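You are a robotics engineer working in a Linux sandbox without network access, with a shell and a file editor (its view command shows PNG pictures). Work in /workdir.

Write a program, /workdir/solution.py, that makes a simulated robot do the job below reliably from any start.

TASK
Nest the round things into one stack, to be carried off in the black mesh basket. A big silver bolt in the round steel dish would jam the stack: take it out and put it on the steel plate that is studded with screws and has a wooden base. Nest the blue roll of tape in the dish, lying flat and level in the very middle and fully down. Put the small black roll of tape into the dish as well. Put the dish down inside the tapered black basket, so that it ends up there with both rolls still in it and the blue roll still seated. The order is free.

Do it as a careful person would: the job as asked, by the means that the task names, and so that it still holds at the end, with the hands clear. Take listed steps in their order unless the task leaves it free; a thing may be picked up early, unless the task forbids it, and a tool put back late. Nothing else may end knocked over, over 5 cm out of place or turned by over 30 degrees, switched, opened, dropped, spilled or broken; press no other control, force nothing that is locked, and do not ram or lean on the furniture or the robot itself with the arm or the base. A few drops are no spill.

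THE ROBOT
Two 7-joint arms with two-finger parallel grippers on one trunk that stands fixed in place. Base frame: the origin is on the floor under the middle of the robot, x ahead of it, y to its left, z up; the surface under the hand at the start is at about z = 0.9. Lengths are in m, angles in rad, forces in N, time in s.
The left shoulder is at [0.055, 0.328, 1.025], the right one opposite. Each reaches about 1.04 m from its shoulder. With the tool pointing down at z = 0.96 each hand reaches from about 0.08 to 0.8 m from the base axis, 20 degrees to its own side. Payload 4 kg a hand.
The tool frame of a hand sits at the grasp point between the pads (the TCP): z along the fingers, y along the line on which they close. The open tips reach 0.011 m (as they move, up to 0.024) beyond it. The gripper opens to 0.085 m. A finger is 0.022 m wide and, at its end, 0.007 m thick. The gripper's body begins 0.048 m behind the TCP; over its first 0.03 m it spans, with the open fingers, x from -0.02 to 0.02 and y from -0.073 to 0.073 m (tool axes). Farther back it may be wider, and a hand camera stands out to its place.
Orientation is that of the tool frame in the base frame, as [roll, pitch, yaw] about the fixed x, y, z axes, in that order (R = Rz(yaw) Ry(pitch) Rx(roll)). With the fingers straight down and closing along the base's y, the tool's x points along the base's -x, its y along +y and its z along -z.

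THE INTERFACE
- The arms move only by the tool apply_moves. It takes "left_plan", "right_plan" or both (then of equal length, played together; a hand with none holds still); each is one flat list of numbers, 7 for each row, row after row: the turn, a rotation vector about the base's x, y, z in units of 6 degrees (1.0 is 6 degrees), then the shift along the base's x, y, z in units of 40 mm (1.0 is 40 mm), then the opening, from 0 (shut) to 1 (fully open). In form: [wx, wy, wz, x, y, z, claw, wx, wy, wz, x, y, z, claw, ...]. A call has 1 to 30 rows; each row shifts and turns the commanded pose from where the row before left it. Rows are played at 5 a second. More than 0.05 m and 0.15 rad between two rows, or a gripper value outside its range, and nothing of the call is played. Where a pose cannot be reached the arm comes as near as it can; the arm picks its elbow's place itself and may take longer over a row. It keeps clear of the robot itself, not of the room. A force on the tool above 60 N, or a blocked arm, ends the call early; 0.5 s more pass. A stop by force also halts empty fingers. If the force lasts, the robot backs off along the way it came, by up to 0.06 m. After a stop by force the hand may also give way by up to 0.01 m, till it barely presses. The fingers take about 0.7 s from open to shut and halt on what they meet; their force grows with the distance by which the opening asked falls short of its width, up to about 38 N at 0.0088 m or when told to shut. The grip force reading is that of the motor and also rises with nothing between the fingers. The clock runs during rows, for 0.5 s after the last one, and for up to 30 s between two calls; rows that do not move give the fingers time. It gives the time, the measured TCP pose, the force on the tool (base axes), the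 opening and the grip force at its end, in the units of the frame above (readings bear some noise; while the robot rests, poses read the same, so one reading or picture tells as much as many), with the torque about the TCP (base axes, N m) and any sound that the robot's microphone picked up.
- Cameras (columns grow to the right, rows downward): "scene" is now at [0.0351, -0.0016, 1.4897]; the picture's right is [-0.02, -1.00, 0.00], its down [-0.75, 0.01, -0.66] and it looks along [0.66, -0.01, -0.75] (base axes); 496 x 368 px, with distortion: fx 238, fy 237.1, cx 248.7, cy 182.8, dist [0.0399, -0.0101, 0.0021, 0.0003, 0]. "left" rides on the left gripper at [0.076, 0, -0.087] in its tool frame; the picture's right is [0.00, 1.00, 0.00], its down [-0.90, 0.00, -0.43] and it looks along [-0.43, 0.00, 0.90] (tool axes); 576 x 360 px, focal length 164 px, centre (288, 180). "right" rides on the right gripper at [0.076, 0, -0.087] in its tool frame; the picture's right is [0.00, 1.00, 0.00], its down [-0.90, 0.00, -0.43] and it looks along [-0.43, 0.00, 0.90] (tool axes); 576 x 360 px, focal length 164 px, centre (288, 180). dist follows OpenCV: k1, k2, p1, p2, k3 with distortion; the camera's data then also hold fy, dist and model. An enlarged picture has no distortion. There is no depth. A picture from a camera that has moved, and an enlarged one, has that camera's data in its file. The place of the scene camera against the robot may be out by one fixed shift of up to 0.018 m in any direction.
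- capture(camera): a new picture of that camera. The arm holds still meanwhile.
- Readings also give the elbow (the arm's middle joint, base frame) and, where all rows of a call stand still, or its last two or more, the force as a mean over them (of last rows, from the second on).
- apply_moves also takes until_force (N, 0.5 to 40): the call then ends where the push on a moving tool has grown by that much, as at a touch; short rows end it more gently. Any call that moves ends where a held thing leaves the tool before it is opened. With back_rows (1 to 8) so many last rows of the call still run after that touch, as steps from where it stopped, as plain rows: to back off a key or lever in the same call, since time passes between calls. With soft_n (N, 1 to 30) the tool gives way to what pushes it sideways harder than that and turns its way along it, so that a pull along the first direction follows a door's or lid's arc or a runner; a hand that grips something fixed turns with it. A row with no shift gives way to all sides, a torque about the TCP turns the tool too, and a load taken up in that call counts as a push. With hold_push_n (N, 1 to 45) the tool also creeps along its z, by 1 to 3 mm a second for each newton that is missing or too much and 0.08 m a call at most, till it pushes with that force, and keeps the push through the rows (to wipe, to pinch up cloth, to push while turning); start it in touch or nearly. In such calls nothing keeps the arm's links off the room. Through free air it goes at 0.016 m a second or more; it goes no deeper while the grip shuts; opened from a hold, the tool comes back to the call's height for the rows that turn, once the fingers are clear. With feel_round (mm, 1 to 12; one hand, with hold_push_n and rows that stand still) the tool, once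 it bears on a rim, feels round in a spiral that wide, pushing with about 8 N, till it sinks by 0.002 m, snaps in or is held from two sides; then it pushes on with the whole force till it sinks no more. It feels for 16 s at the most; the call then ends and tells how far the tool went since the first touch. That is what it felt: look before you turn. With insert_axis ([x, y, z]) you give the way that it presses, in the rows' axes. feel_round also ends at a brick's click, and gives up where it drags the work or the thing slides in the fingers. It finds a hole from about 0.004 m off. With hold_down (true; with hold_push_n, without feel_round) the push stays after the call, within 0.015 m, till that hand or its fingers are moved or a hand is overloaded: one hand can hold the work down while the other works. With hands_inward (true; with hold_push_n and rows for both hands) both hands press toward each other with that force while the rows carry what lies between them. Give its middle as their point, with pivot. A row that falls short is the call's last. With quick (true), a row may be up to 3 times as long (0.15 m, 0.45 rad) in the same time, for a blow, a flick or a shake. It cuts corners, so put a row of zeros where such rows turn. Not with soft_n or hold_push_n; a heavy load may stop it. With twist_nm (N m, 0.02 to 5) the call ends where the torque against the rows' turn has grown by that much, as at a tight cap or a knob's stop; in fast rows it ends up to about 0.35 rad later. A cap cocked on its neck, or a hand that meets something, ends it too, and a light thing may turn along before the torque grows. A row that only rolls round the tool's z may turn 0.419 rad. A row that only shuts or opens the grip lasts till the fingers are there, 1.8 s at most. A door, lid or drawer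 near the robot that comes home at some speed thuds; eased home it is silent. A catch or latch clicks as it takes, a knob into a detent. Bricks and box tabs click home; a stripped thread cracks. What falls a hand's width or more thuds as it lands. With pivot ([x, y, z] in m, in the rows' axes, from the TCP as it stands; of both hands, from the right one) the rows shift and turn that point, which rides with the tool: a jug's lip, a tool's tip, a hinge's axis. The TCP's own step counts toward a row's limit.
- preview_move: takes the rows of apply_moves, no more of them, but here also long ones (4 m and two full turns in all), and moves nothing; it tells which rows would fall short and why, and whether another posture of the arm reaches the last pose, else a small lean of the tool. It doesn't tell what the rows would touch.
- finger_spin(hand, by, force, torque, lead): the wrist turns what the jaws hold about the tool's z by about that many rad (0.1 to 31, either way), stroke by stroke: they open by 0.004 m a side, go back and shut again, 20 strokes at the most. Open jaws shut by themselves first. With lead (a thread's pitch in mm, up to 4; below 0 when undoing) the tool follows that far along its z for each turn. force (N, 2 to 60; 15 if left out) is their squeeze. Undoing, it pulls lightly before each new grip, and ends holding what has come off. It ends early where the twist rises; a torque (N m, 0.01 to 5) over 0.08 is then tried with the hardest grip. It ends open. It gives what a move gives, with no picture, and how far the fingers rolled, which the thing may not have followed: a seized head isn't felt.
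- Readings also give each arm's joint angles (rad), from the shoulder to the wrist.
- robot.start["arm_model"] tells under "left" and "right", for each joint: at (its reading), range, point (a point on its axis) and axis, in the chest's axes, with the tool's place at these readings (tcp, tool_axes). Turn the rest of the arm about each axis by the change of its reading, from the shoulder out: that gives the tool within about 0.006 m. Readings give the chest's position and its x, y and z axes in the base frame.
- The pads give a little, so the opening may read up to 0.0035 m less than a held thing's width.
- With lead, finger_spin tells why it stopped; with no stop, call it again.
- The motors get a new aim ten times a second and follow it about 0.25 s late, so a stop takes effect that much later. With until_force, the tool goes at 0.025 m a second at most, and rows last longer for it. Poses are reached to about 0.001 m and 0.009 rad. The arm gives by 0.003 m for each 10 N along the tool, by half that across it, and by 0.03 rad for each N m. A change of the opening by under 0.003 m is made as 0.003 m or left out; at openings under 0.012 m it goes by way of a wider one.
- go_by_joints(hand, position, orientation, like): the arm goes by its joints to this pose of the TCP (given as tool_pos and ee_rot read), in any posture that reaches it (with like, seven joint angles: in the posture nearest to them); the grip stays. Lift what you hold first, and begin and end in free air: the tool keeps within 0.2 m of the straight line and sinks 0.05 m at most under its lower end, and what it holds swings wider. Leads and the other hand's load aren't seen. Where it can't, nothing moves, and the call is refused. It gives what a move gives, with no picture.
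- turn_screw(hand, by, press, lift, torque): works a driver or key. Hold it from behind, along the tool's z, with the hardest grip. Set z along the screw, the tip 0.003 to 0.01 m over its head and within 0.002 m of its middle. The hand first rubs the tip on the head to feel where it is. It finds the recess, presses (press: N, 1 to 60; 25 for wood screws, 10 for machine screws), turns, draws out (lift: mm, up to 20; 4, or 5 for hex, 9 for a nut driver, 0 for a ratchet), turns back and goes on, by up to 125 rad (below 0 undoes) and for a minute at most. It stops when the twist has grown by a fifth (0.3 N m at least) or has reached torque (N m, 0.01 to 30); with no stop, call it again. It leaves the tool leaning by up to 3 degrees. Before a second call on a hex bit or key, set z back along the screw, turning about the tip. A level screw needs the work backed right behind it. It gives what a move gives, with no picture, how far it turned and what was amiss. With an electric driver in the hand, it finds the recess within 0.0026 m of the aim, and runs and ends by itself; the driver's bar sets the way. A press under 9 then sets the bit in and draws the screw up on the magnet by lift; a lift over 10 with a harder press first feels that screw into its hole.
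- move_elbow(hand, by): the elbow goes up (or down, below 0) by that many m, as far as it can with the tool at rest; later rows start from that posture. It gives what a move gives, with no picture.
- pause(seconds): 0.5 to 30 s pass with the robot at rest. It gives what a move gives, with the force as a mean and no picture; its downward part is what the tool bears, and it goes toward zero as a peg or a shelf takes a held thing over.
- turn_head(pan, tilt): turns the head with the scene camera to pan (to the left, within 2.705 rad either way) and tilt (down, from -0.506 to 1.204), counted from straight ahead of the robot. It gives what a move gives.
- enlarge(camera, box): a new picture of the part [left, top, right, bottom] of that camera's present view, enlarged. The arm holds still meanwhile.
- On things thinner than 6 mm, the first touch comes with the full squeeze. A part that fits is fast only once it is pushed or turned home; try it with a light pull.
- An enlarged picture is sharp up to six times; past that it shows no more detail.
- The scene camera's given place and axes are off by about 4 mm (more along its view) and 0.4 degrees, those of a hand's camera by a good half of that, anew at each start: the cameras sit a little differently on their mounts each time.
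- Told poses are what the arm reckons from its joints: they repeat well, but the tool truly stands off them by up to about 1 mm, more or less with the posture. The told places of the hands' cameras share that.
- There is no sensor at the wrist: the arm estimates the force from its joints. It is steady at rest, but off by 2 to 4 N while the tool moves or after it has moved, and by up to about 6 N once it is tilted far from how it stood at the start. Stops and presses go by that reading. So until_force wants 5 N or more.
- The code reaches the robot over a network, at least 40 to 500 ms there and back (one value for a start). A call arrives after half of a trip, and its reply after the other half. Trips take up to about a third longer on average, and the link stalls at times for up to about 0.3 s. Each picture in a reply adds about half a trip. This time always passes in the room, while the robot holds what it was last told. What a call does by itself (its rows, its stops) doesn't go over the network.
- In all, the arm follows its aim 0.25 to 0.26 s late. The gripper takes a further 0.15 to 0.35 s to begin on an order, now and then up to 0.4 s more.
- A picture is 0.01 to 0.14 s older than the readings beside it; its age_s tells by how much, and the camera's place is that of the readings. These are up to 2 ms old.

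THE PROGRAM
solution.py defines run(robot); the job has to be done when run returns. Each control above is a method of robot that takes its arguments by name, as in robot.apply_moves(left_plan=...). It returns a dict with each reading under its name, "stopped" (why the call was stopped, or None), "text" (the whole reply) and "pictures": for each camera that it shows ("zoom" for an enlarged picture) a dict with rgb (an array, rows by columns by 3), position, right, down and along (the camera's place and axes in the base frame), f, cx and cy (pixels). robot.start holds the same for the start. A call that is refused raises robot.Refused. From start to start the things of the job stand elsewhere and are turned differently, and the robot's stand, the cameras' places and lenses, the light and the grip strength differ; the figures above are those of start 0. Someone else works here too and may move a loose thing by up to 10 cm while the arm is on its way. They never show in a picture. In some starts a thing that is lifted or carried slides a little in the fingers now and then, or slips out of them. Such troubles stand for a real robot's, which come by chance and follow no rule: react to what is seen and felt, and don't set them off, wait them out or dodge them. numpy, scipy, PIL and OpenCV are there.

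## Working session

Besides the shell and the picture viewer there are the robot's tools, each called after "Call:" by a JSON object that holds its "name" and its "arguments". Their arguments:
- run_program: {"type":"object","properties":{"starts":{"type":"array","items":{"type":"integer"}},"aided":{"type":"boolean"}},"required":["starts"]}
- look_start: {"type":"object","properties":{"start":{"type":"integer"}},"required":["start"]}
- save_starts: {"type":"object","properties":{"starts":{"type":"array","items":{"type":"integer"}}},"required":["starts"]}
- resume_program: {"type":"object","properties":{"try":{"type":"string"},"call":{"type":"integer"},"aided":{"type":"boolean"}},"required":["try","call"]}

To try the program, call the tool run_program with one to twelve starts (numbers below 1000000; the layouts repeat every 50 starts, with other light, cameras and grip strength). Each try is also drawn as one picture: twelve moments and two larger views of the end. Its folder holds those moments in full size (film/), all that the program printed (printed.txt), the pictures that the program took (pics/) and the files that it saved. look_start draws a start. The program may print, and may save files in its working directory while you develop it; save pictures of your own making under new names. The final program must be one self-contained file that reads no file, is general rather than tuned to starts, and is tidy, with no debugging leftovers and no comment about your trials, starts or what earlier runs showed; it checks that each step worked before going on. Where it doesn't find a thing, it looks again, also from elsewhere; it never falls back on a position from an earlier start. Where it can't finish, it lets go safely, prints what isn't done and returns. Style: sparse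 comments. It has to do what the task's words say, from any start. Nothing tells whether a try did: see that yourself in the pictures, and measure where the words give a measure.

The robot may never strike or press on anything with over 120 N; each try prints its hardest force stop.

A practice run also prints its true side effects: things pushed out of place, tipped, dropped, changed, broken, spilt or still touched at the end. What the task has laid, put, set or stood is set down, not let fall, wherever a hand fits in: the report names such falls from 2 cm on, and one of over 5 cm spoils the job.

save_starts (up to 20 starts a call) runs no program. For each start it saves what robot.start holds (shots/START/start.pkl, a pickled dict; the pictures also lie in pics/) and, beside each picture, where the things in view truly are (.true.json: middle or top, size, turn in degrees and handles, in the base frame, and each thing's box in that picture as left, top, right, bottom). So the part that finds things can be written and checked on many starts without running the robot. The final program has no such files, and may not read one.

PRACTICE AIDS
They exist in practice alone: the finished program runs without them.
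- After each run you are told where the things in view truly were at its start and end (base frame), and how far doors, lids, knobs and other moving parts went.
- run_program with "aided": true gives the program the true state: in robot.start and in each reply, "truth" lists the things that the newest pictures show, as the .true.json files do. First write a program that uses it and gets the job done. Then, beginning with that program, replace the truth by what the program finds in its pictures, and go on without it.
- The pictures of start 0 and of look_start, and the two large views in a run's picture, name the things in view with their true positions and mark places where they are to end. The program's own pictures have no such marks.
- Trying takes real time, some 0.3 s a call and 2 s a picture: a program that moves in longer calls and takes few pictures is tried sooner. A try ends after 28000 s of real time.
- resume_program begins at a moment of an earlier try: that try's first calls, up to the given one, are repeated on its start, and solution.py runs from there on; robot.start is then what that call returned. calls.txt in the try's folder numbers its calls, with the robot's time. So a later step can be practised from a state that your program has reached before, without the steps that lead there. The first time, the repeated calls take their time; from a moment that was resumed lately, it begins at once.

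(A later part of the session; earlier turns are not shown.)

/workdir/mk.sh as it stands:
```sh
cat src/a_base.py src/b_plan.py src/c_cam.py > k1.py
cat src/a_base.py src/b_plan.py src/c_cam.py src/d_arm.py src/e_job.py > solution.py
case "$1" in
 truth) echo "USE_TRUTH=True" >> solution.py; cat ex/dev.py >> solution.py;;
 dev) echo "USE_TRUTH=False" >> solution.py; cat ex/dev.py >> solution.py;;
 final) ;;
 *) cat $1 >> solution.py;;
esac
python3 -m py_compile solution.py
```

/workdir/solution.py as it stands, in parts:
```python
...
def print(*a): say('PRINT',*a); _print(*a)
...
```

```bash
cd /workdir; for s in 3 14 27; do echo == $s; grep -E "FORCED|PRINT Setback: the|pinch|stand_off" runs/037_start$s/trace.txt | sed 's/off plate.*dish/dish/; s/stand_off left//; s/PRINT Setback: //' | cut -c1-75 | awk '{printf "%s |", $0} /pinch|the /{print ""}' | tr -s ' ' | cut -c1-210; done
```

```text
== 3
 40.3 az 0 tilt 0 o 0.030 price -1.24 | 48.1 pinch bolt o 0.0096 25.0 |
 64.1 FORCED 1 bolt [0.638, 0.038, 0.934] 109.0 94 dish 0.051 | 85.0 az 0 tilt 0 o 0.030 price -0.77 | 85.0 the bolt is not in the left hand's view |
 105.6 az 0 tilt 0 o 0.030 price -0.60 | 114.8 pinch bolt o 0.01 25.1 |
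 131.5 FORCED 2 bolt [0.642, 0.071, 0.923] -156.0 0 dish 0.022 | 152.2 az 0 tilt 0 o 0.030 price -0.85 | 159.8 pinch bolt o 0.0096 24.8 |
 174.4 FORCED 3 bolt [0.663, 0.098, 0.92] 96.0 119 dish 0.04 | 195.2 az 0 tilt 0 o 0.030 price -0.60 | 203.1 pinch bolt o 0.01 25.0 |
 218.0 FORCED 4 bolt [0.614, 0.145, 0.935] 126.0 150 dish 0.058 | 237.6 az 0 tilt 0 o 0.030 price -0.08 | 246.1 pinch bolt o 0.0096 24.8 |
 259.9 FORCED 5 bolt [0.614, 0.079, 0.919] 141.0 172 dish 0.015 | 281.9 az -45 tilt 8 o 0.030 price -0.84 | 289.3 pinch bolt o 0.0096 24.8 |
 303.5 FORCED 6 bolt [0.625, 0.082, 0.92] -175.0 119 dish 0.013 | 324.1 az 0 tilt 0 o 0.030 price -0.93 | 333.2 pinch bolt o 0.01 25.0 |
 347.8 FORCED 7 bolt [0.641, 0.046, 0.935] 123.0 113 dish 0.051 | 371.3 az 0 tilt 0 o 0.030 price -0.73 | 378.8 pinch bolt o 0.0096 24.7 |
 390.6 az 0 tilt 0 o 0.010 price -1.26 | 392.9 az 0 tilt 0 o 0.010 price -1.26 |
== 14
 45.5 az 0 tilt 0 o 0.030 price -1.24 | 56.9 pinch bolt o 0.0096 43.7 |
 74.5 FORCED 1 bolt [0.681, 0.071, 0.935] 136.0 106 dish 0.059 | 99.2 az -45 tilt 4 o 0.030 price -0.51 | 99.2 the bolt is not in the left hand's view |
 124.0 az -45 tilt 4 o 0.030 price -0.25 | 133.5 pinch bolt o 0.0096 43.9 |
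 152.0 FORCED 2 bolt [0.647, 0.096, 0.92] -6.0 119 dish 0.017 | 180.1 az 0 tilt 0 o 0.030 price -1.07 | 189.2 pinch bolt o 0.0101 43.9 |
 209.2 FORCED 3 bolt [0.598, 0.075, 0.92] -91.0 120 dish 0.038 | 235.5 az -90 tilt 4 o 0.030 price -0.69 | 248.6 pinch bolt o 0.0101 44.2 |
 266.5 FORCED 4 bolt [0.643, 0.11, 0.922] 139.0 60 dish 0.022 | 292.0 az 0 tilt 0 o 0.030 price -1.01 | 303.2 pinch bolt o 0.0101 43.8 |
 321.0 FORCED 5 bolt [0.652, 0.091, 0.922] 174.0 60 dish 0.02 | 351.4 az 0 tilt 0 o 0.030 price -1.07 | 361.3 pinch bolt o 0.0096 44.2 |
 378.3 FORCED 6 bolt [0.597, 0.066, 0.92] -53.0 119 dish 0.043 | 403.1 az -60 tilt 4 o 0.030 price -0.51 | 417.7 pinch bolt o 0.0101 43.8 |
 435.6 FORCED 7 bolt [0.583, 0.121, 0.934] -59.0 138 dish 0.057 | 461.6 az 0 tilt 0 o 0.030 price -0.62 | 468.3 the fingers did not get hold of the bolt |
 491.1 az 0 tilt 0 o 0.085 price 0.32 | 494.8 az 0 tilt 0 o 0.085 price 0.19 | 509.3 the fingers did not get hold of the bolt |
 532.1 az 0 tilt 0 o 0.030 price -0.52 | 541.6 pinch bolt o 0.0096 44.1 |
 549.6 az 0 tilt 0 o 0.010 price -1.27 |
== 27
 50.5 az -75 tilt 8 o 0.030 price -0.88 | 61.0 pinch bolt o 0.0096 26.1 |
 79.6 FORCED 1 bolt [0.782, -0.033, 0.909] -7.0 0 dish 0.124 | 108.2 az 0 tilt 30 o 0.030 price 0.78 | 118.8 pinch bolt o 0.0096 25.6 |
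 136.1 FORCED 2 bolt [0.633, 0.072, 0.934] 11.0 111 dish 0.058 | 163.5 az 0 tilt 0 o 0.018 price 0.02 | 173.5 the fingers did not get hold of the bolt |
 200.1 az -75 tilt 4 o 0.085 price 0.59 | 204.5 az 0 tilt 0 o 0.085 price 0.30 | 222.8 the fingers did not get hold of the bolt |
 249.5 az 0 tilt 0 o 0.018 price 0.50 | 260.1 pinch bolt o 0.0096 26.4 |
 276.6 FORCED 3 bolt [0.729, 0.032, 0.923] 85.0 0 dish 0.038 | 305.7 az -60 tilt 16 o 0.030 price -0.11 | 319.1 the fingers did not get hold of the bolt |
 346.2 az -15 tilt 16 o 0.085 price 0.82 | 357.7 pinch bolt o 0.0573 25.7 |
 374.4 FORCED 4 bolt [0.682, 0.059, 0.921] 80.0 60 dish 0.017 | 403.3 az 0 tilt 0 o 0.030 price -0.39 | 414.4 pinch bolt o 0.0099 25.9 |
 431.9 FORCED 5 bolt [0.713, -0.003, 0.935] 138.0 98 dish 0.056 | 462.6 az -30 tilt 12 o 0.030 price -0.20 | 466.8 the bolt is not in the left hand's view |
 495.7 az -30 tilt 12 o 0.030 price 0.04 | 508.2 pinch bolt o 0.0099 25.6 |
 527.0 FORCED 6 bolt [0.684, 0.066, 0.921] 47.0 60 dish 0.02 | 555.8 az 30 tilt 4 o 0.030 price 0.00 | 568.2 pinch bolt o 0.0099 26.3 |
 585.9 FORCED 7 bolt [0.666, 0.027, 0.92] -56.0 119 dish 0.036 | 614.5 az -60 tilt 16 o 0.030 price -0.31 | 624.9 pinch bolt o 0.0099 25.8 |
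 633.0 az -56 tilt 16 o 0.010 price -1.43 |
```

```bash
cd /workdir; sh mk.sh final; awk 'length>120{print FILENAME": "FNR}' solution.py; python3 -m pyflakes solution.py 2>&1 | head; python3 - <<'E'
import re,ast
s=open('solution.py').read(); t=ast.parse(s)
names=set()
for n in ast.walk(t):
    if isinstance(n,(ast.FunctionDef,ast.ClassDef)): names.add(n.name)
for n in t.body:
    if isinstance(n,ast.Assign):
        for x in ast.walk(n.targets[0]):
            if isinstance(x,ast.Name): names.add(x.id)
print([n for n in names if len(re.findall(r'\b'+n+r'\b',s))<2])
E
wc -l solution.py; cp solution.py final_v2.py
```

```text
python3.13: No module named pyflakes
['run']
1522 solution.py
```

Call:
{"name": "run_program", "arguments": {"starts": [140,142,207,215,229,234,248,301,319,336]}}

```text
start 140: the program ran to its end; ended at 500 s after 209 calls; force stops 0; side effects: none; picture: runs/038_start140/film.png
truly, at the start (base frame, m): ten millimetre bolt middle [0.63, 0.09, 0.923], turned 90.0 degrees; steel test plate middle [0.246, 0.14, 0.916], turned 121.0 degrees; masking tape middle [0.806, 0.194, 0.912], turned -132.0 degrees; steel parts dish middle [0.63, 0.09, 0.921], turned 90.0 degrees; insulating tape middle [0.87, 0.032, 0.909], turned 47.0 degrees; waste paper basket middle [0.64, -0.292, 1.045], turned 23.0 degrees; gauge spindle middle [0.34, 0.409, 0.937], turned to 0.0 degrees (shut 0.0, open 122.0); red peak hand middle [0.334, 0.402, 0.932], turned to 0.0 degrees (shut 0.0, open 124.0); torque gauge middle [0.34, 0.41, 0.915], turned 90.0 degrees; purple case lid middle [0.333, -0.278, 0.909], turned to 190.6 degrees (shut 0.0, open 191.0); extension bar middle [0.273, -0.195, 0.932], turned -90.0 degrees; back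 cover screw middle [0.272, -0.502, 0.941], turned 90.0 degrees; ribbed cross-head bit middle [0.38, -0.161, 0.925], turned 90.0 degrees; hex socket screw middle [0.246, 0.193, 0.928], turned 121.0 degrees; screwdriver set case middle [0.335, -0.176, 0.919], turned 90.0 degrees; seven millimetre socket middle [0.298, -0.167, 0.923], turned 79.0 degrees
truly, at the end (base frame, m): ten millimetre bolt middle [0.248, 0.135, 0.939], turned 121.0 degrees; steel test plate middle [0.246, 0.14, 0.916], turned 122.0 degrees; masking tape middle [0.63, -0.301, 0.93], turned 93.0 degrees; steel parts dish middle [0.631, -0.301, 0.925], turned -44.0 degrees; insulating tape middle [0.632, -0.302, 0.927], turned 43.0 degrees; waste paper basket middle [0.637, -0.299, 1.045], turned 24.0 degrees; front cover screw middle [0.328, -0.598, 0.941], turned 90.0 degrees; box cover plate middle [0.3, -0.55, 0.941], turned 90.0 degrees; die-cast box middle [0.3, -0.55, 0.92], turned 90.0 degrees; gauge spindle middle [0.34, 0.409, 0.937], turned to 0.0 degrees (shut 0.0, open 122.0); sheared bolt head middle [0.47, 0.515, 0.905], turned 105.0 degrees; red peak hand middle [0.334, 0.402, 0.932], turned to 0.0 degrees (shut 0.0, open 124.0); torque gauge middle [0.34, 0.41, 0.915], turned 90.0 degrees; ten millimetre nut middle [0.55, 0.515, 0.904], turned 90.0 degrees; ten millimetre washer middle [0.58, 0.565, 0.901], turned 115.0 degrees; ratchet screwdriver middle [0.173, -0.369, 0.916], turned -3.0 degrees
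truly, parts that move: gauge spindle turns from 0 (shut) to 122 (open) degrees: 0 at the start, 0 to 0 on the way, 0 at the end; red peak hand turns from 0 (shut) to 124 (open) degrees: 0 at the start, 0 to 0 on the way, 0 at the end; purple case lid turns from 0 (shut) to 191 (open) degrees: 190.6 at the start, 190.6 to 190.6 on the way, 190.6 at the end; clear bit cover turns from 0 (shut) to 200 (open) degrees: 200 at the start, 200 to 200 on the way, 200 at the end; ratchet collar turns from -24 (shut) to 24 (open) degrees: -0 at the start, -0 to -0 on the way, -0 at the end; magnetic bit holder turns from 0 (shut) to 360 (open) degrees: -0 at the start, -0 to -0 on the way, -0 at the end
Setback: the basket is not in the right hand's view
Setback: the basket is nowhere to be seen
Done.

start 142: the program ran to its end; ended at 510 s after 223 calls; force stops 0; side effects: none; picture: runs/038_start142/film.png
truly, at the start (base frame, m): ten millimetre bolt middle [0.68, 0.09, 0.923], turned 90.0 degrees; steel test plate middle [0.318, 0.146, 0.916], turned -96.0 degrees; masking tape middle [0.737, 0.312, 0.912], turned 20.0 degrees; steel parts dish middle [0.68, 0.09, 0.921], turned 90.0 degrees; insulating tape middle [0.867, -0.167, 0.909], turned -143.0 degrees; waste paper basket middle [0.681, -0.213, 1.045], turned 0.0 degrees; gauge spindle middle [0.39, 0.409, 0.937], turned to 0.0 degrees (shut 0.0, open 122.0); red peak hand middle [0.384, 0.402, 0.932], turned to 0.0 degrees (shut 0.0, open 124.0); torque gauge middle [0.39, 0.41, 0.915], turned 90.0 degrees; purple case lid middle [0.383, -0.278, 0.909], turned to 190.6 degrees (shut 0.0, open 191.0); cross-head screw middle [0.298, 0.223, 0.928], turned -96.0 degrees; extension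 bar middle [0.323, -0.195, 0.932], turned -90.0 degrees; back cover screw middle [0.322, -0.502, 0.941], turned 90.0 degrees; ribbed cross-head screw middle [0.295, 0.194, 0.928], turned -96.0 degrees; ratchet collar middle [0.227, -0.308, 0.917], turned to -0.0 degrees (shut -24.0, open 24.0); ratchet screwdriver middle [0.223, -0.369, 0.916], turned -3.0 degrees
truly, at the end (base frame, m): ten millimetre bolt middle [0.316, 0.15, 0.936], turned -99.0 degrees; steel test plate middle [0.318, 0.146, 0.916], turned -96.0 degrees; masking tape middle [0.674, -0.217, 0.93], turned -102.0 degrees; steel parts dish middle [0.675, -0.217, 0.925], turned -21.0 degrees; insulating tape middle [0.675, -0.217, 0.927], turned 177.0 degrees; waste paper basket middle [0.68, -0.216, 1.045], turned 0.0 degrees; box cover plate middle [0.35, -0.55, 0.941], turned 90.0 degrees; front cover screw middle [0.378, -0.598, 0.941], turned 90.0 degrees; die-cast box middle [0.35, -0.55, 0.92], turned 90.0 degrees; gauge spindle middle [0.39, 0.409, 0.937], turned to 0.0 degrees (shut 0.0, open 122.0); red peak hand middle [0.384, 0.402, 0.932], turned to 0.0 degrees (shut 0.0, open 124.0); torque gauge middle [0.39, 0.41, 0.915], turned 90.0 degrees; sheared bolt head middle [0.52, 0.515, 0.905], turned 105.0 degrees; ratchet screwdriver middle [0.223, -0.369, 0.916], turned -3.0 degrees; ten millimetre nut middle [0.6, 0.515, 0.904], turned 90.0 degrees; ten millimetre washer middle [0.63, 0.565, 0.901], turned 115.0 degrees
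truly, parts that move: gauge spindle turns from 0 (shut) to 122 (open) degrees: 0 at the start, 0 to 0 on the way, 0 at the end; red peak hand turns from 0 (shut) to 124 (open) degrees: 0 at the start, 0 to 0 on the way, 0 at the end; purple case lid turns from 0 (shut) to 191 (open) degrees: 190.6 at the start, 190.6 to 190.6 on the way, 190.6 at the end; ratchet collar turns from -24 (shut) to 24 (open) degrees: -0 at the start, -0 to -0 on the way, -0 at the end; magnetic bit holder turns from 0 (shut) to 360 (open) degrees: -0 at the start, -0 to -0 on the way, -0 at the end; clear bit cover turns from 0 (shut) to 200 (open) degrees: 200 at the start, 200 to 200 on the way, 200 at the end
Setback: the left arm was stopped: stopped in row 10 (left hand): the held thing left the tool; the commanded pose is now the measured one
Setback: the left arm was stopped: stopped in row 6 (left hand): the held thing left the tool; the commanded pose is now the measured one
Setback: the right arm was stopped: stopped in row 9 (right hand): the held thing left the tool; the commanded pose is now the measured one
Done.

start 207: the program ran to its end; ended at 408 s after 174 calls; force stops 0; side effects: none; picture: runs/038_start207/film.png
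truly, at the start (base frame, m): ten millimetre bolt middle [0.63, 0.09, 0.923], turned 90.0 degrees; steel test plate middle [0.223, 0.138, 0.916], turned 107.0 degrees; masking tape middle [0.804, 0.306, 0.912], turned -58.0 degrees; steel parts dish middle [0.63, 0.09, 0.921], turned 90.0 degrees; insulating tape middle [0.856, -0.1, 0.909], turned -144.0 degrees; waste paper basket middle [0.636, -0.227, 1.045], turned -85.0 degrees; gauge spindle middle [0.34, 0.409, 0.937], turned to 0.0 degrees (shut 0.0, open 122.0); red peak hand middle [0.334, 0.402, 0.932], turned to 0.0 degrees (shut 0.0, open 124.0); torque gauge middle [0.34, 0.41, 0.915], turned 90.0 degrees; purple case lid middle [0.333, -0.278, 0.909], turned to 190.6 degrees (shut 0.0, open 191.0); extension bar middle [0.273, -0.195, 0.932], turned -90.0 degrees; back cover screw middle [0.272, -0.502, 0.941], turned 90.0 degrees; ribbed cross-head bit middle [0.38, -0.161, 0.925], turned 90.0 degrees; screwdriver set case middle [0.335, -0.176, 0.919], turned 90.0 degrees; seven millimetre socket middle [0.298, -0.167, 0.923], turned 79.0 degrees; hex socket screw middle [0.237, 0.189, 0.928], turned 107.0 degrees
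truly, at the end (base frame, m): ten millimetre bolt middle [0.226, 0.132, 0.939], turned 105.0 degrees; steel test plate middle [0.223, 0.138, 0.916], turned 107.0 degrees; masking tape middle [0.631, -0.239, 0.93], turned 180.0 degrees; steel parts dish middle [0.631, -0.238, 0.925], turned -22.0 degrees; insulating tape middle [0.632, -0.24, 0.927], turned -136.0 degrees; waste paper basket middle [0.635, -0.236, 1.045], turned -85.0 degrees; front cover screw middle [0.328, -0.598, 0.941], turned 90.0 degrees; box cover plate middle [0.3, -0.55, 0.941], turned 90.0 degrees; die-cast box middle [0.3, -0.55, 0.92], turned 90.0 degrees; gauge spindle middle [0.34, 0.409, 0.937], turned to 0.0 degrees (shut 0.0, open 122.0); red peak hand middle [0.334, 0.402, 0.932], turned to 0.0 degrees (shut 0.0, open 124.0); sheared bolt head middle [0.47, 0.515, 0.905], turned 105.0 degrees; torque gauge middle [0.34, 0.41, 0.915], turned 90.0 degrees; ten millimetre nut middle [0.55, 0.515, 0.904], turned 90.0 degrees; ten millimetre washer middle [0.58, 0.565, 0.901], turned 115.0 degrees; ratchet screwdriver middle [0.173, -0.369, 0.916], turned -3.0 degrees
truly, parts that move: gauge spindle turns from 0 (shut) to 122 (open) degrees: 0 at the start, 0 to 0 on the way, 0 at the end; red peak hand turns from 0 (shut) to 124 (open) degrees: 0 at the start, 0 to 0 on the way, 0 at the end; purple case lid turns from 0 (shut) to 191 (open) degrees: 190.6 at the start, 190.6 to 190.6 on the way, 190.6 at the end; clear bit cover turns from 0 (shut) to 200 (open) degrees: 200 at the start, 200 to 200 on the way, 200 at the end; ratchet collar turns from -24 (shut) to 24 (open) degrees: -0 at the start, -0 to -0 on the way, -0 at the end; magnetic bit holder turns from 0 (shut) to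 360 (open) degrees: -0 at the start, -0 to -0 on the way, -0 at the end
Done.

start 215: the program ran to its end; ended at 414 s after 178 calls; force stops 0; side effects: none; picture: runs/038_start215/film.png
truly, at the start (base frame, m): ten millimetre bolt middle [0.68, 0.09, 0.923], turned 90.0 degrees; steel test plate middle [0.25, 0.086, 0.916], turned 91.0 degrees; masking tape middle [0.889, 0.026, 0.912], turned -157.0 degrees; steel parts dish middle [0.68, 0.09, 0.921], turned 90.0 degrees; insulating tape middle [0.874, -0.222, 0.909], turned 111.0 degrees; waste paper basket middle [0.68, -0.2, 1.045], turned 90.0 degrees; gauge spindle middle [0.39, 0.409, 0.937], turned to 0.0 degrees (shut 0.0, open 122.0); red peak hand middle [0.384, 0.402, 0.932], turned to 0.0 degrees (shut 0.0, open 124.0); torque gauge middle [0.39, 0.41, 0.915], turned 90.0 degrees; purple case lid middle [0.383, -0.278, 0.909], turned to 190.6 degrees (shut 0.0, open 191.0); extension bar middle [0.323, -0.195, 0.932], turned -90.0 degrees; back cover screw middle [0.322, -0.502, 0.941], turned 90.0 degrees; ratchet collar middle [0.227, -0.308, 0.917], turned to -0.0 degrees (shut -24.0, open 24.0); ratchet screwdriver middle [0.223, -0.369, 0.916], turned -3.0 degrees; magnetic bit holder middle [0.229, -0.261, 0.919], turned to -0.0 degrees (shut 0.0, open 360.0); seven millimetre socket middle [0.348, -0.167, 0.923], turned 79.0 degrees
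truly, at the end (base frame, m): ten millimetre bolt middle [0.246, 0.079, 0.939], turned 90.0 degrees; steel test plate middle [0.25, 0.086, 0.916], turned 91.0 degrees; masking tape middle [0.674, -0.212, 0.93], turned 113.0 degrees; steel parts dish middle [0.674, -0.211, 0.925], turned -22.0 degrees; insulating tape middle [0.674, -0.211, 0.927], turned 62.0 degrees; waste paper basket middle [0.678, -0.208, 1.045], turned 90.0 degrees; box cover plate middle [0.35, -0.55, 0.941], turned 90.0 degrees; front cover screw middle [0.378, -0.598, 0.941], turned 90.0 degrees; die-cast box middle [0.35, -0.55, 0.92], turned 90.0 degrees; gauge spindle middle [0.39, 0.409, 0.937], turned to 0.0 degrees (shut 0.0, open 122.0); red peak hand middle [0.384, 0.402, 0.932], turned to 0.0 degrees (shut 0.0, open 124.0); torque gauge middle [0.39, 0.41, 0.915], turned 90.0 degrees; ratchet screwdriver middle [0.223, -0.369, 0.916], turned -3.0 degrees; ten millimetre nut middle [0.6, 0.515, 0.904], turned 90.0 degrees; ten millimetre washer middle [0.63, 0.565, 0.901], turned 115.0 degrees; purple case lid middle [0.383, -0.278, 0.909], turned to 190.6 degrees (shut 0.0, open 191.0)
truly, parts that move: gauge spindle turns from 0 (shut) to 122 (open) degrees: 0 at the start, 0 to 0 on the way, 0 at the end; red peak hand turns from 0 (shut) to 124 (open) degrees: 0 at the start, 0 to 0 on the way, 0 at the end; purple case lid turns from 0 (shut) to 191 (open) degrees: 190.6 at the start, 190.6 to 190.6 on the way, 190.6 at the end; ratchet collar turns from -24 (shut) to 24 (open) degrees: -0 at the start, -0 to -0 on the way, -0 at the end; magnetic bit holder turns from 0 (shut) to 360 (open) degrees: -0 at the start, -0 to -0 on the way, -0 at the end; clear bit cover turns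 from 0 (shut) to 200 (open) degrees: 200 at the start, 200 to 200 on the way, 200 at the end
Setback: there is no way for the right arm
Done.

start 229: the program ran to its end; ended at 561 s after 229 calls; force stops 0; side effects: none; picture: runs/038_start229/film.png
truly, at the start (base frame, m): ten millimetre bolt middle [0.63, 0.09, 0.923], turned 90.0 degrees; steel test plate middle [0.299, 0.105, 0.916], turned -93.0 degrees; masking tape middle [0.794, 0.244, 0.912], turned 68.0 degrees; steel parts dish middle [0.63, 0.09, 0.921], turned 90.0 degrees; insulating tape middle [0.771, 0.05, 0.909], turned 2.0 degrees; waste paper basket middle [0.63, -0.2, 1.045], turned 90.0 degrees; gauge spindle middle [0.34, 0.409, 0.937], turned to 0.0 degrees (shut 0.0, open 122.0); red peak hand middle [0.334, 0.402, 0.932], turned to 0.0 degrees (shut 0.0, open 124.0); torque gauge middle [0.34, 0.41, 0.915], turned 90.0 degrees; purple case lid middle [0.333, -0.278, 0.909], turned to 190.6 degrees (shut 0.0, open 191.0); extension bar middle [0.273, -0.195, 0.932], turned -90.0 degrees; back cover screw middle [0.272, -0.502, 0.941], turned 90.0 degrees; ribbed cross-head bit middle [0.38, -0.161, 0.925], turned 90.0 degrees; cross-head screw middle [0.275, 0.182, 0.928], turned -93.0 degrees; screwdriver set case middle [0.335, -0.176, 0.919], turned 90.0 degrees; bar clip middle [0.247, -0.188, 0.932], slid to -0.0 (shut 0.0, open 0.002)
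truly, at the end (base frame, m): ten millimetre bolt middle [0.296, 0.099, 0.939], turned 86.0 degrees; steel test plate middle [0.299, 0.105, 0.916], turned -93.0 degrees; masking tape middle [0.583, -0.25, 0.93], turned 93.0 degrees; steel parts dish middle [0.583, -0.251, 0.925], turned -22.0 degrees; insulating tape middle [0.583, -0.251, 0.927], turned 9.0 degrees; waste paper basket middle [0.588, -0.252, 1.045], turned 90.0 degrees; box cover plate middle [0.3, -0.55, 0.941], turned 90.0 degrees; back cover screw middle [0.272, -0.502, 0.941], turned 90.0 degrees; die-cast box middle [0.3, -0.55, 0.92], turned 90.0 degrees; gauge spindle middle [0.34, 0.409, 0.937], turned to 0.0 degrees (shut 0.0, open 122.0); red peak hand middle [0.334, 0.402, 0.932], turned to 0.0 degrees (shut 0.0, open 124.0); sheared bolt head middle [0.47, 0.515, 0.905], turned 105.0 degrees; torque gauge middle [0.34, 0.41, 0.915], turned 90.0 degrees; ten millimetre nut middle [0.55, 0.515, 0.904], turned 90.0 degrees; ten millimetre washer middle [0.58, 0.565, 0.901], turned 115.0 degrees; ratchet screwdriver middle [0.173, -0.369, 0.916], turned -3.0 degrees
truly, parts that move: gauge spindle turns from 0 (shut) to 122 (open) degrees: 0 at the start, 0 to 0 on the way, 0 at the end; red peak hand turns from 0 (shut) to 124 (open) degrees: 0 at the start, 0 to 0 on the way, 0 at the end; purple case lid turns from 0 (shut) to 191 (open) degrees: 190.6 at the start, 190.6 to 190.6 on the way, 190.6 at the end; bar clip slides from 0 (shut) to 2 (open) mm: -0 at the start, -0 to -0 on the way, -0 at the end; clear bit cover turns from 0 (shut) to 200 (open) degrees: 200 at the start, 200 to 200 on the way, 200 at the end; ratchet collar turns from -24 (shut) to 24 (open) degrees: -0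 at the start, -0 to -0 on the way, -0 at the end
Setback: the right arm was stopped: stopped in row 13 (right hand): the held thing left the tool; the commanded pose is now the measured one
Setback: the right arm was stopped: stopped in row 12 (right hand): the held thing left the tool; the commanded pose is now the measured one
Setback: the right arm was stopped: stopped in row 4 (right hand): the held thing left the tool; the commanded pose is now the measured one
Setback: the left arm was stopped: stopped in row 7 (left hand): the held thing left the tool; the commanded pose is now the measured one
Done.

start 234: the program ran to its end; ended at 362 s after 169 calls; force stops 0; side effects: none; picture: runs/038_start234/film.png
truly, at the start (base frame, m): ten millimetre bolt middle [0.63, 0.14, 0.923], turned 90.0 degrees; steel test plate middle [0.308, 0.204, 0.916], turned -179.0 degrees; masking tape middle [0.827, 0.181, 0.912], turned -79.0 degrees; steel parts dish middle [0.63, 0.14, 0.921], turned 90.0 degrees; insulating tape middle [0.783, 0.036, 0.909], turned -79.0 degrees; waste paper basket middle [0.63, -0.15, 1.045], turned 90.0 degrees; slotted screw middle [0.322, 0.232, 0.928], turned -179.0 degrees; gauge spindle middle [0.34, 0.459, 0.937], turned to 0.0 degrees (shut 0.0, open 122.0); red peak hand middle [0.334, 0.452, 0.932], turned to 0.0 degrees (shut 0.0, open 124.0); star screw middle [0.292, 0.232, 0.928], turned -179.0 degrees; back cover screw middle [0.272, -0.452, 0.941], turned 90.0 degrees; purple case lid middle [0.333, -0.228, 0.909], turned to 190.6 degrees (shut 0.0, open 191.0); torque gauge middle [0.34, 0.46, 0.915], turned 90.0 degrees; hex socket screw middle [0.262, 0.231, 0.928], turned -179.0 degrees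; box cover plate middle [0.3, -0.5, 0.941], turned 90.0 degrees; middle hex bolt middle [0.308, 0.178, 0.928], turned -179.0 degrees
truly, at the end (base frame, m): ten millimetre bolt middle [0.314, 0.204, 0.939], turned -180.0 degrees; steel test plate middle [0.308, 0.204, 0.916], turned -179.0 degrees; masking tape middle [0.703, -0.209, 0.93], turned -141.0 degrees; steel parts dish middle [0.703, -0.209, 0.925], turned -23.0 degrees; insulating tape middle [0.702, -0.21, 0.927], turned -140.0 degrees; waste paper basket middle [0.703, -0.206, 1.045], turned 91.0 degrees; box cover plate middle [0.3, -0.5, 0.941], turned 90.0 degrees; gauge spindle middle [0.34, 0.459, 0.937], turned to 0.0 degrees (shut 0.0, open 122.0); red peak hand middle [0.334, 0.452, 0.932], turned to 0.0 degrees (shut 0.0, open 124.0); die-cast box middle [0.3, -0.5, 0.92], turned 90.0 degrees; back cover screw middle [0.272, -0.452, 0.941], turned 90.0 degrees; torque gauge middle [0.34, 0.46, 0.915], turned 90.0 degrees; sheared bolt head middle [0.47, 0.565, 0.905], turned 105.0 degrees; ten millimetre nut middle [0.55, 0.565, 0.904], turned 90.0 degrees; lid middle [0.23, -0.82, 1.053], turned 110.0 degrees; ten millimetre washer middle [0.58, 0.615, 0.901], turned 115.0 degrees
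truly, parts that move: gauge spindle turns from 0 (shut) to 122 (open) degrees: 0 at the start, 0 to 0 on the way, 0 at the end; red peak hand turns from 0 (shut) to 124 (open) degrees: 0 at the start, 0 to 0 on the way, 0 at the end; purple case lid turns from 0 (shut) to 191 (open) degrees: 190.6 at the start, 190.6 to 190.6 on the way, 190.6 at the end; shaft clip slides from 0 (shut) to 2 (open) mm: -0 at the start, -0 to -0 on the way, -0 at the end; clear bit cover turns from 0 (shut) to 200 (open) degrees: 200 at the start, 200 to 200 on the way, 200 at the end; ratchet collar turns from -24 (shut) to 24 (open) degrees: -0 at the start, -0 to -0 on the way, -0 at the end; magnetic bit holder turns from 0 (shut) to 360 (open) degrees: -0 at the start, -0 to -0 on the way, -0 at the end
Done.

start 248: the program ran to its end; ended at 394 s after 180 calls; force stops 0; side effects: none; picture: runs/038_start248/film.png
truly, at the start (base frame, m): ten millimetre bolt middle [0.63, 0.09, 0.923], turned 90.0 degrees; steel test plate middle [0.28, 0.207, 0.916], turned 95.0 degrees; masking tape middle [0.811, 0.36, 0.912], turned -144.0 degrees; steel parts dish middle [0.63, 0.09, 0.921], turned 90.0 degrees; insulating tape middle [0.775, 0.18, 0.909], turned 120.0 degrees; waste paper basket middle [0.632, -0.276, 1.045], turned 164.0 degrees; gauge spindle middle [0.34, 0.409, 0.937], turned to 0.0 degrees (shut 0.0, open 122.0); red peak hand middle [0.334, 0.402, 0.932], turned to 0.0 degrees (shut 0.0, open 124.0); hex socket screw middle [0.304, 0.254, 0.928], turned 95.0 degrees; torque gauge middle [0.34, 0.41, 0.915], turned 90.0 degrees; purple case lid middle [0.333, -0.278, 0.909], turned to 190.6 degrees (shut 0.0, open 191.0); star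 screw middle [0.306, 0.225, 0.928], turned 95.0 degrees; big hex bolt middle [0.248, 0.264, 0.928], turned 95.0 degrees; slotted screw middle [0.309, 0.195, 0.928], turned 95.0 degrees; shaft clip middle [0.298, -0.206, 0.925], slid to -0.0 (shut 0.0, open 0.002); extension bar middle [0.273, -0.195, 0.932], turned -90.0 degrees
truly, at the end (base frame, m): ten millimetre bolt middle [0.28, 0.201, 0.939], turned 95.0 degrees; steel test plate middle [0.28, 0.207, 0.916], turned 96.0 degrees; masking tape middle [0.627, -0.284, 0.93], turned 86.0 degrees; steel parts dish middle [0.627, -0.283, 0.925], turned -29.0 degrees; insulating tape middle [0.627, -0.283, 0.927], turned 61.0 degrees; waste paper basket middle [0.63, -0.284, 1.045], turned 164.0 degrees; front cover screw middle [0.328, -0.598, 0.941], turned 90.0 degrees; box cover plate middle [0.3, -0.55, 0.941], turned 90.0 degrees; die-cast box middle [0.3, -0.55, 0.92], turned 90.0 degrees; gauge spindle middle [0.34, 0.409, 0.937], turned to 0.0 degrees (shut 0.0, open 122.0); red peak hand middle [0.334, 0.402, 0.932], turned to 0.0 degrees (shut 0.0, open 124.0); sheared bolt head middle [0.47, 0.515, 0.905], turned 105.0 degrees; torque gauge middle [0.34, 0.41, 0.915], turned 90.0 degrees; ten millimetre nut middle [0.55, 0.515, 0.904], turned 90.0 degrees; ten millimetre washer middle [0.58, 0.565, 0.901], turned 115.0 degrees; ratchet screwdriver middle [0.173, -0.369, 0.916], turned -3.0 degrees
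truly, parts that move: gauge spindle turns from 0 (shut) to 122 (open) degrees: 0 at the start, 0 to 0 on the way, 0 at the end; red peak hand turns from 0 (shut) to 124 (open) degrees: 0 at the start, 0 to 0 on the way, 0 at the end; purple case lid turns from 0 (shut) to 191 (open) degrees: 190.6 at the start, 190.6 to 190.6 on the way, 190.6 at the end; shaft clip slides from 0 (shut) to 2 (open) mm: -0 at the start, -0 to -0 on the way, -0 at the end; bar clip slides from 0 (shut) to 2 (open) mm: -0 at the start, -0 to -0 on the way, -0 at the end; clear bit cover turns from 0 (shut) to 200 (open) degrees: 200 at the start, 200 to 200 on the way, 200 at the end; ratchet collar turns from -24 (shut) to 24 (open) degrees: -0 at the start, -0 to -0 on the way, -0 at the end; magnetic bit holder turns from 0 (shut) to 360 (open) degrees: -0 at the start, -0 to -0 on the way, -0 at the end
Done.

start 301: the program ran to its end; ended at 1292 s after 596 calls; force stops 0; side effects: none; picture: runs/038_start301/film.png
truly, at the start (base frame, m): ten millimetre bolt middle [0.68, 0.09, 0.923], turned 90.0 degrees; steel test plate middle [0.362, 0.078, 0.916], turned -87.0 degrees; masking tape middle [0.865, 0.221, 0.912], turned -59.0 degrees; steel parts dish middle [0.68, 0.09, 0.921], turned 90.0 degrees; insulating tape middle [0.851, 0.002, 0.909], turned -126.0 degrees; waste paper basket middle [0.673, -0.226, 1.045], turned -175.0 degrees; gauge spindle middle [0.39, 0.409, 0.937], turned to 0.0 degrees (shut 0.0, open 122.0); red peak hand middle [0.384, 0.402, 0.932], turned to 0.0 degrees (shut 0.0, open 124.0); torque gauge middle [0.39, 0.41, 0.915], turned 90.0 degrees; purple case lid middle [0.383, -0.278, 0.909], turned to 190.6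 degrees (shut 0.0, open 191.0); extension bar middle [0.323, -0.195, 0.932], turned -90.0 degrees; back cover screw middle [0.322, -0.502, 0.941], turned 90.0 degrees; ratchet collar middle [0.227, -0.308, 0.917], turned to -0.0 degrees (shut -24.0, open 24.0); ratchet screwdriver middle [0.223, -0.369, 0.916], turned -3.0 degrees; magnetic bit holder middle [0.229, -0.261, 0.919], turned to -0.0 degrees (shut 0.0, open 360.0); seven millimetre socket middle [0.348, -0.167, 0.923], turned 79.0 degrees
truly, at the end (base frame, m): ten millimetre bolt middle [0.362, 0.073, 0.936], turned 91.0 degrees; steel test plate middle [0.362, 0.078, 0.916], turned -87.0 degrees; masking tape middle [0.666, -0.234, 0.93], turned -159.0 degrees; steel parts dish middle [0.666, -0.235, 0.925], turned -21.0 degrees; insulating tape middle [0.744, 0.111, 0.931], turned -83.0 degrees; waste paper basket middle [0.671, -0.232, 1.045], turned -175.0 degrees; back cover screw middle [0.322, -0.502, 0.941], turned 90.0 degrees; box cover plate middle [0.35, -0.55, 0.941], turned 90.0 degrees; die-cast box middle [0.35, -0.55, 0.92], turned 90.0 degrees; front cover screw middle [0.378, -0.598, 0.941], turned 90.0 degrees; gauge spindle middle [0.39, 0.409, 0.937], turned to 0.0 degrees (shut 0.0, open 122.0); red peak hand middle [0.384, 0.402, 0.932], turned to 0.0 degrees (shut 0.0, open 124.0); ratchet screwdriver middle [0.223, -0.369, 0.916], turned -3.0 degrees; torque gauge middle [0.39, 0.41, 0.915], turned 90.0 degrees; purple case lid middle [0.383, -0.278, 0.909], turned to 190.6 degrees (shut 0.0, open 191.0); ratchet collar middle [0.227, -0.308, 0.917], turned to -0.0 degrees (shut -24.0, open 24.0)
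truly, parts that move: gauge spindle turns from 0 (shut) to 122 (open) degrees: 0 at the start, 0 to 0 on the way, 0 at the end; red peak hand turns from 0 (shut) to 124 (open) degrees: 0 at the start, 0 to 0 on the way, 0 at the end; purple case lid turns from 0 (shut) to 191 (open) degrees: 190.6 at the start, 190.6 to 190.6 on the way, 190.6 at the end; ratchet collar turns from -24 (shut) to 24 (open) degrees: -0 at the start, -0 to -0 on the way, -0 at the end; magnetic bit holder turns from 0 (shut) to 360 (open) degrees: -0 at the start, -0 to -0 on the way, -0 at the end; clear bit cover turns from 0 (shut) to 200 (open) degrees: 200 at the start, 200 to 200 on the way, 200 at the end; bar clip slides from 0 (shut) to 2 (open) mm: -0 at the start, -0 to -0 on the way, -0 at the end; shaft clip slides from 0 (shut) to 2 (open) mm: -0 at the start, -0 to -0 on the way, -0 at the end
Setback: the left arm was stopped: stopped in row 11 (left hand): the held thing left the tool; the commanded pose is now the measured one
Setback: the right arm was stopped: stopped in row 4 (right hand): the held thing left the tool; the commanded pose is now the measured one
Setback: the left arm was stopped: stopped in row 12 (left hand): the held thing left the tool; the commanded pose is now the measured one
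Setback: the black roll is nowhere to be seen
Setback: the black roll is nowhere to be seen
Setback: the black roll is nowhere to be seen
Setback: the black roll is nowhere to be seen
Setback: the black roll is nowhere to be seen
Setback: the black roll is nowhere to be seen
Setback: the black roll is nowhere to be seen
Setback: the black roll is nowhere to be seen
Setback: the black roll is nowhere to be seen
Not done: the black roll is not in the dish

start 319: the program ran to its end; ended at 414 s after 192 calls; force stops 0; side effects: none; picture: runs/038_start319/film.png
truly, at the start (base frame, m): ten millimetre bolt middle [0.63, 0.04, 0.923], turned 90.0 degrees; steel test plate middle [0.266, 0.003, 0.916], turned -42.0 degrees; masking tape middle [0.752, 0.246, 0.912], turned -70.0 degrees; steel parts dish middle [0.63, 0.04, 0.921], turned 90.0 degrees; insulating tape middle [0.83, -0.199, 0.909], turned 18.0 degrees; waste paper basket middle [0.619, -0.231, 1.045], turned 84.0 degrees; gauge spindle middle [0.34, 0.359, 0.937], turned to 0.0 degrees (shut 0.0, open 122.0); red peak hand middle [0.334, 0.352, 0.932], turned to 0.0 degrees (shut 0.0, open 124.0); torque gauge middle [0.34, 0.36, 0.915], turned 90.0 degrees; purple case lid middle [0.333, -0.328, 0.909], turned to 190.6 degrees (shut 0.0, open 191.0); extension bar middle [0.273, -0.245, 0.932], turned -90.0 degrees; screwdriver set case middle [0.335, -0.226, 0.919], turned 90.0 degrees; seven millimetre socket middle [0.298, -0.217, 0.923], turned 79.0 degrees; hex bit middle [0.426, -0.189, 0.925], turned 90.0 degrees; eight millimetre socket middle [0.298, -0.201, 0.923], turned 116.0 degrees; six millimetre socket middle [0.272, -0.217, 0.923], turned 92.0 degrees
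truly, at the end (base frame, m): ten millimetre bolt middle [0.271, 0.0, 0.939], turned 137.0 degrees; steel test plate middle [0.266, 0.003, 0.916], turned -42.0 degrees; masking tape middle [0.61, -0.242, 0.93], turned -16.0 degrees; steel parts dish middle [0.609, -0.243, 0.925], turned -20.0 degrees; insulating tape middle [0.611, -0.241, 0.927], turned 23.0 degrees; waste paper basket middle [0.616, -0.242, 1.045], turned 84.0 degrees; box cover plate middle [0.3, -0.6, 0.941], turned 90.0 degrees; front cover screw middle [0.328, -0.648, 0.941], turned 90.0 degrees; die-cast box middle [0.3, -0.6, 0.92], turned 90.0 degrees; sheared bolt head middle [0.47, 0.465, 0.905], turned 105.0 degrees; gauge spindle middle [0.34, 0.359, 0.937], turned to 0.0 degrees (shut 0.0, open 122.0); red peak hand middle [0.334, 0.352, 0.932], turned to 0.0 degrees (shut 0.0, open 124.0); torque gauge middle [0.34, 0.36, 0.915], turned 90.0 degrees; ten millimetre nut middle [0.55, 0.465, 0.904], turned 90.0 degrees; ten millimetre washer middle [0.58, 0.515, 0.901], turned 115.0 degrees; purple case lid middle [0.333, -0.328, 0.909], turned to 190.6 degrees (shut 0.0, open 191.0)
truly, parts that move: gauge spindle turns from 0 (shut) to 122 (open) degrees: 0 at the start, 0 to 0 on the way, 0 at the end; red peak hand turns from 0 (shut) to 124 (open) degrees: 0 at the start, 0 to 0 on the way, 0 at the end; purple case lid turns from 0 (shut) to 191 (open) degrees: 190.6 at the start, 190.6 to 190.6 on the way, 190.6 at the end; ratchet collar turns from -24 (shut) to 24 (open) degrees: -0 at the start, -0 to -0 on the way, -0 at the end; clear bit cover turns from 0 (shut) to 200 (open) degrees: 200 at the start, 200 to 200 on the way, 200 at the end; magnetic bit holder turns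 from 0 (shut) to 360 (open) degrees: -0 at the start, -0 to -0 on the way, -0 at the end
Setback: the right arm was stopped: stopped in row 6 (right hand): the held thing left the tool; the commanded pose is now the measured one
Done.

start 336: the program ran to its end; ended at 412 s after 177 calls; force stops 0; side effects: none; picture: runs/038_start336/film.png
truly, at the start (base frame, m): ten millimetre bolt middle [0.68, 0.14, 0.923], turned 90.0 degrees; steel test plate middle [0.35, 0.261, 0.916], turned 13.0 degrees; masking tape middle [0.756, 0.38, 0.912], turned -129.0 degrees; steel parts dish middle [0.68, 0.14, 0.921], turned 90.0 degrees; insulating tape middle [0.818, 0.11, 0.909], turned 92.0 degrees; waste paper basket middle [0.687, -0.263, 1.045], turned -156.0 degrees; big hex bolt middle [0.403, 0.3, 0.928], turned 13.0 degrees; middle hex bolt middle [0.344, 0.286, 0.928], turned 13.0 degrees; back cover screw middle [0.322, -0.452, 0.941], turned 90.0 degrees; slotted screw middle [0.342, 0.23, 0.928], turned 13.0 degrees; gauge spindle middle [0.39, 0.459, 0.937], turned to 0.0 degrees (shut 0.0, open 122.0); red peak hand middle [0.384, 0.452, 0.932], turned to 0.0 degrees (shut 0.0, open 124.0); ribbed cross-head screw middle [0.312, 0.224, 0.928], turned 13.0 degrees; purple case lid middle [0.383, -0.228, 0.909], turned to 190.6 degrees (shut 0.0, open 191.0); torque gauge middle [0.39, 0.46, 0.915], turned 90.0 degrees; cross-head screw middle [0.283, 0.217, 0.928], turned 13.0 degrees
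truly, at the end (base frame, m): ten millimetre bolt middle [0.356, 0.262, 0.939], turned -168.0 degrees; steel test plate middle [0.35, 0.261, 0.916], turned 13.0 degrees; masking tape middle [0.679, -0.268, 0.93], turned 94.0 degrees; steel parts dish middle [0.679, -0.268, 0.925], turned -26.0 degrees; insulating tape middle [0.679, -0.269, 0.927], turned 40.0 degrees; waste paper basket middle [0.685, -0.267, 1.045], turned -156.0 degrees; front cover screw middle [0.378, -0.548, 0.941], turned 90.0 degrees; box cover plate middle [0.35, -0.5, 0.941], turned 90.0 degrees; gauge spindle middle [0.39, 0.459, 0.937], turned to 0.0 degrees (shut 0.0, open 122.0); die-cast box middle [0.35, -0.5, 0.92], turned 90.0 degrees; red peak hand middle [0.384, 0.452, 0.932], turned to 0.0 degrees (shut 0.0, open 124.0); torque gauge middle [0.39, 0.46, 0.915], turned 90.0 degrees; sheared bolt head middle [0.52, 0.565, 0.905], turned 105.0 degrees; lid middle [0.28, -0.82, 1.053], turned 110.0 degrees; big hex bolt middle [0.403, 0.3, 0.928], turned 13.0 degrees; ten millimetre nut middle [0.6, 0.565, 0.904], turned 90.0 degrees
truly, parts that move: gauge spindle turns from 0 (shut) to 122 (open) degrees: 0 at the start, 0 to 0 on the way, 0 at the end; red peak hand turns from 0 (shut) to 124 (open) degrees: 0 at the start, 0 to 0 on the way, 0 at the end; purple case lid turns from 0 (shut) to 191 (open) degrees: 190.6 at the start, 190.6 to 190.6 on the way, 190.6 at the end; ratchet collar turns from -24 (shut) to 24 (open) degrees: -0 at the start, -0 to -0 on the way, -0 at the end; clear bit cover turns from 0 (shut) to 200 (open) degrees: 200 at the start, 200 to 200 on the way, 200 at the end
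Done.
```

```bash
cd /workdir; cmp solution.py final_v2.py && echo same; ls runs/038_start301 runs/038_start301/film; ls runs/038_start301/pics | wc -l; grep -n "left the tool" runs/038_start301/calls.txt | cut -c1-200; head -c 600 runs/038_start301/calls.txt
```

```text
same
runs/038_start301:
calls.txt
film
film.png
pics
printed.txt
solution.py

runs/038_start301/film:
00_0s.png
01_52s.png
02_87s.png
03_147s.png
04_214s.png
05_303s.png
06_427s.png
07_594s.png
08_783s.png
09_972s.png
10_1145s.png
11_1292s.png
566
1 2.2 s apply_moves
2 10.0 s go_by_joints
3 10.1 s enlarge
4 12.5 s apply_moves
5 21.3 s go_by_joints
6 21.4 s enlarge
7 22.9 s turn_head
8 23.1 s enlarge
9 28.8 s apply_moves
10 28.9 s enlarge
11 34.8 s apply_moves
12 34.9 s enlarge
13 35.4 s enlarge
14 35.8 s enlarge
15 36.2 s enlarge
16 36.6 s enlarge
17 37.0 s enlarge
18 39.4 s apply_moves
19 44.8 s apply_moves
20 45.0 s enlarge
21 45.5 s enlarge
22 48.4 s apply_moves
23 48.5 s enlarge
24 48.9 s enlarge
25 51.9 s apply_moves
26 53.8 s apply_moves
27 56.5 s apply_moves
28 58.2 s pause
29 60.2 s apply_moves
30 63.9 s apply_moves
31 68.2 s ap
```

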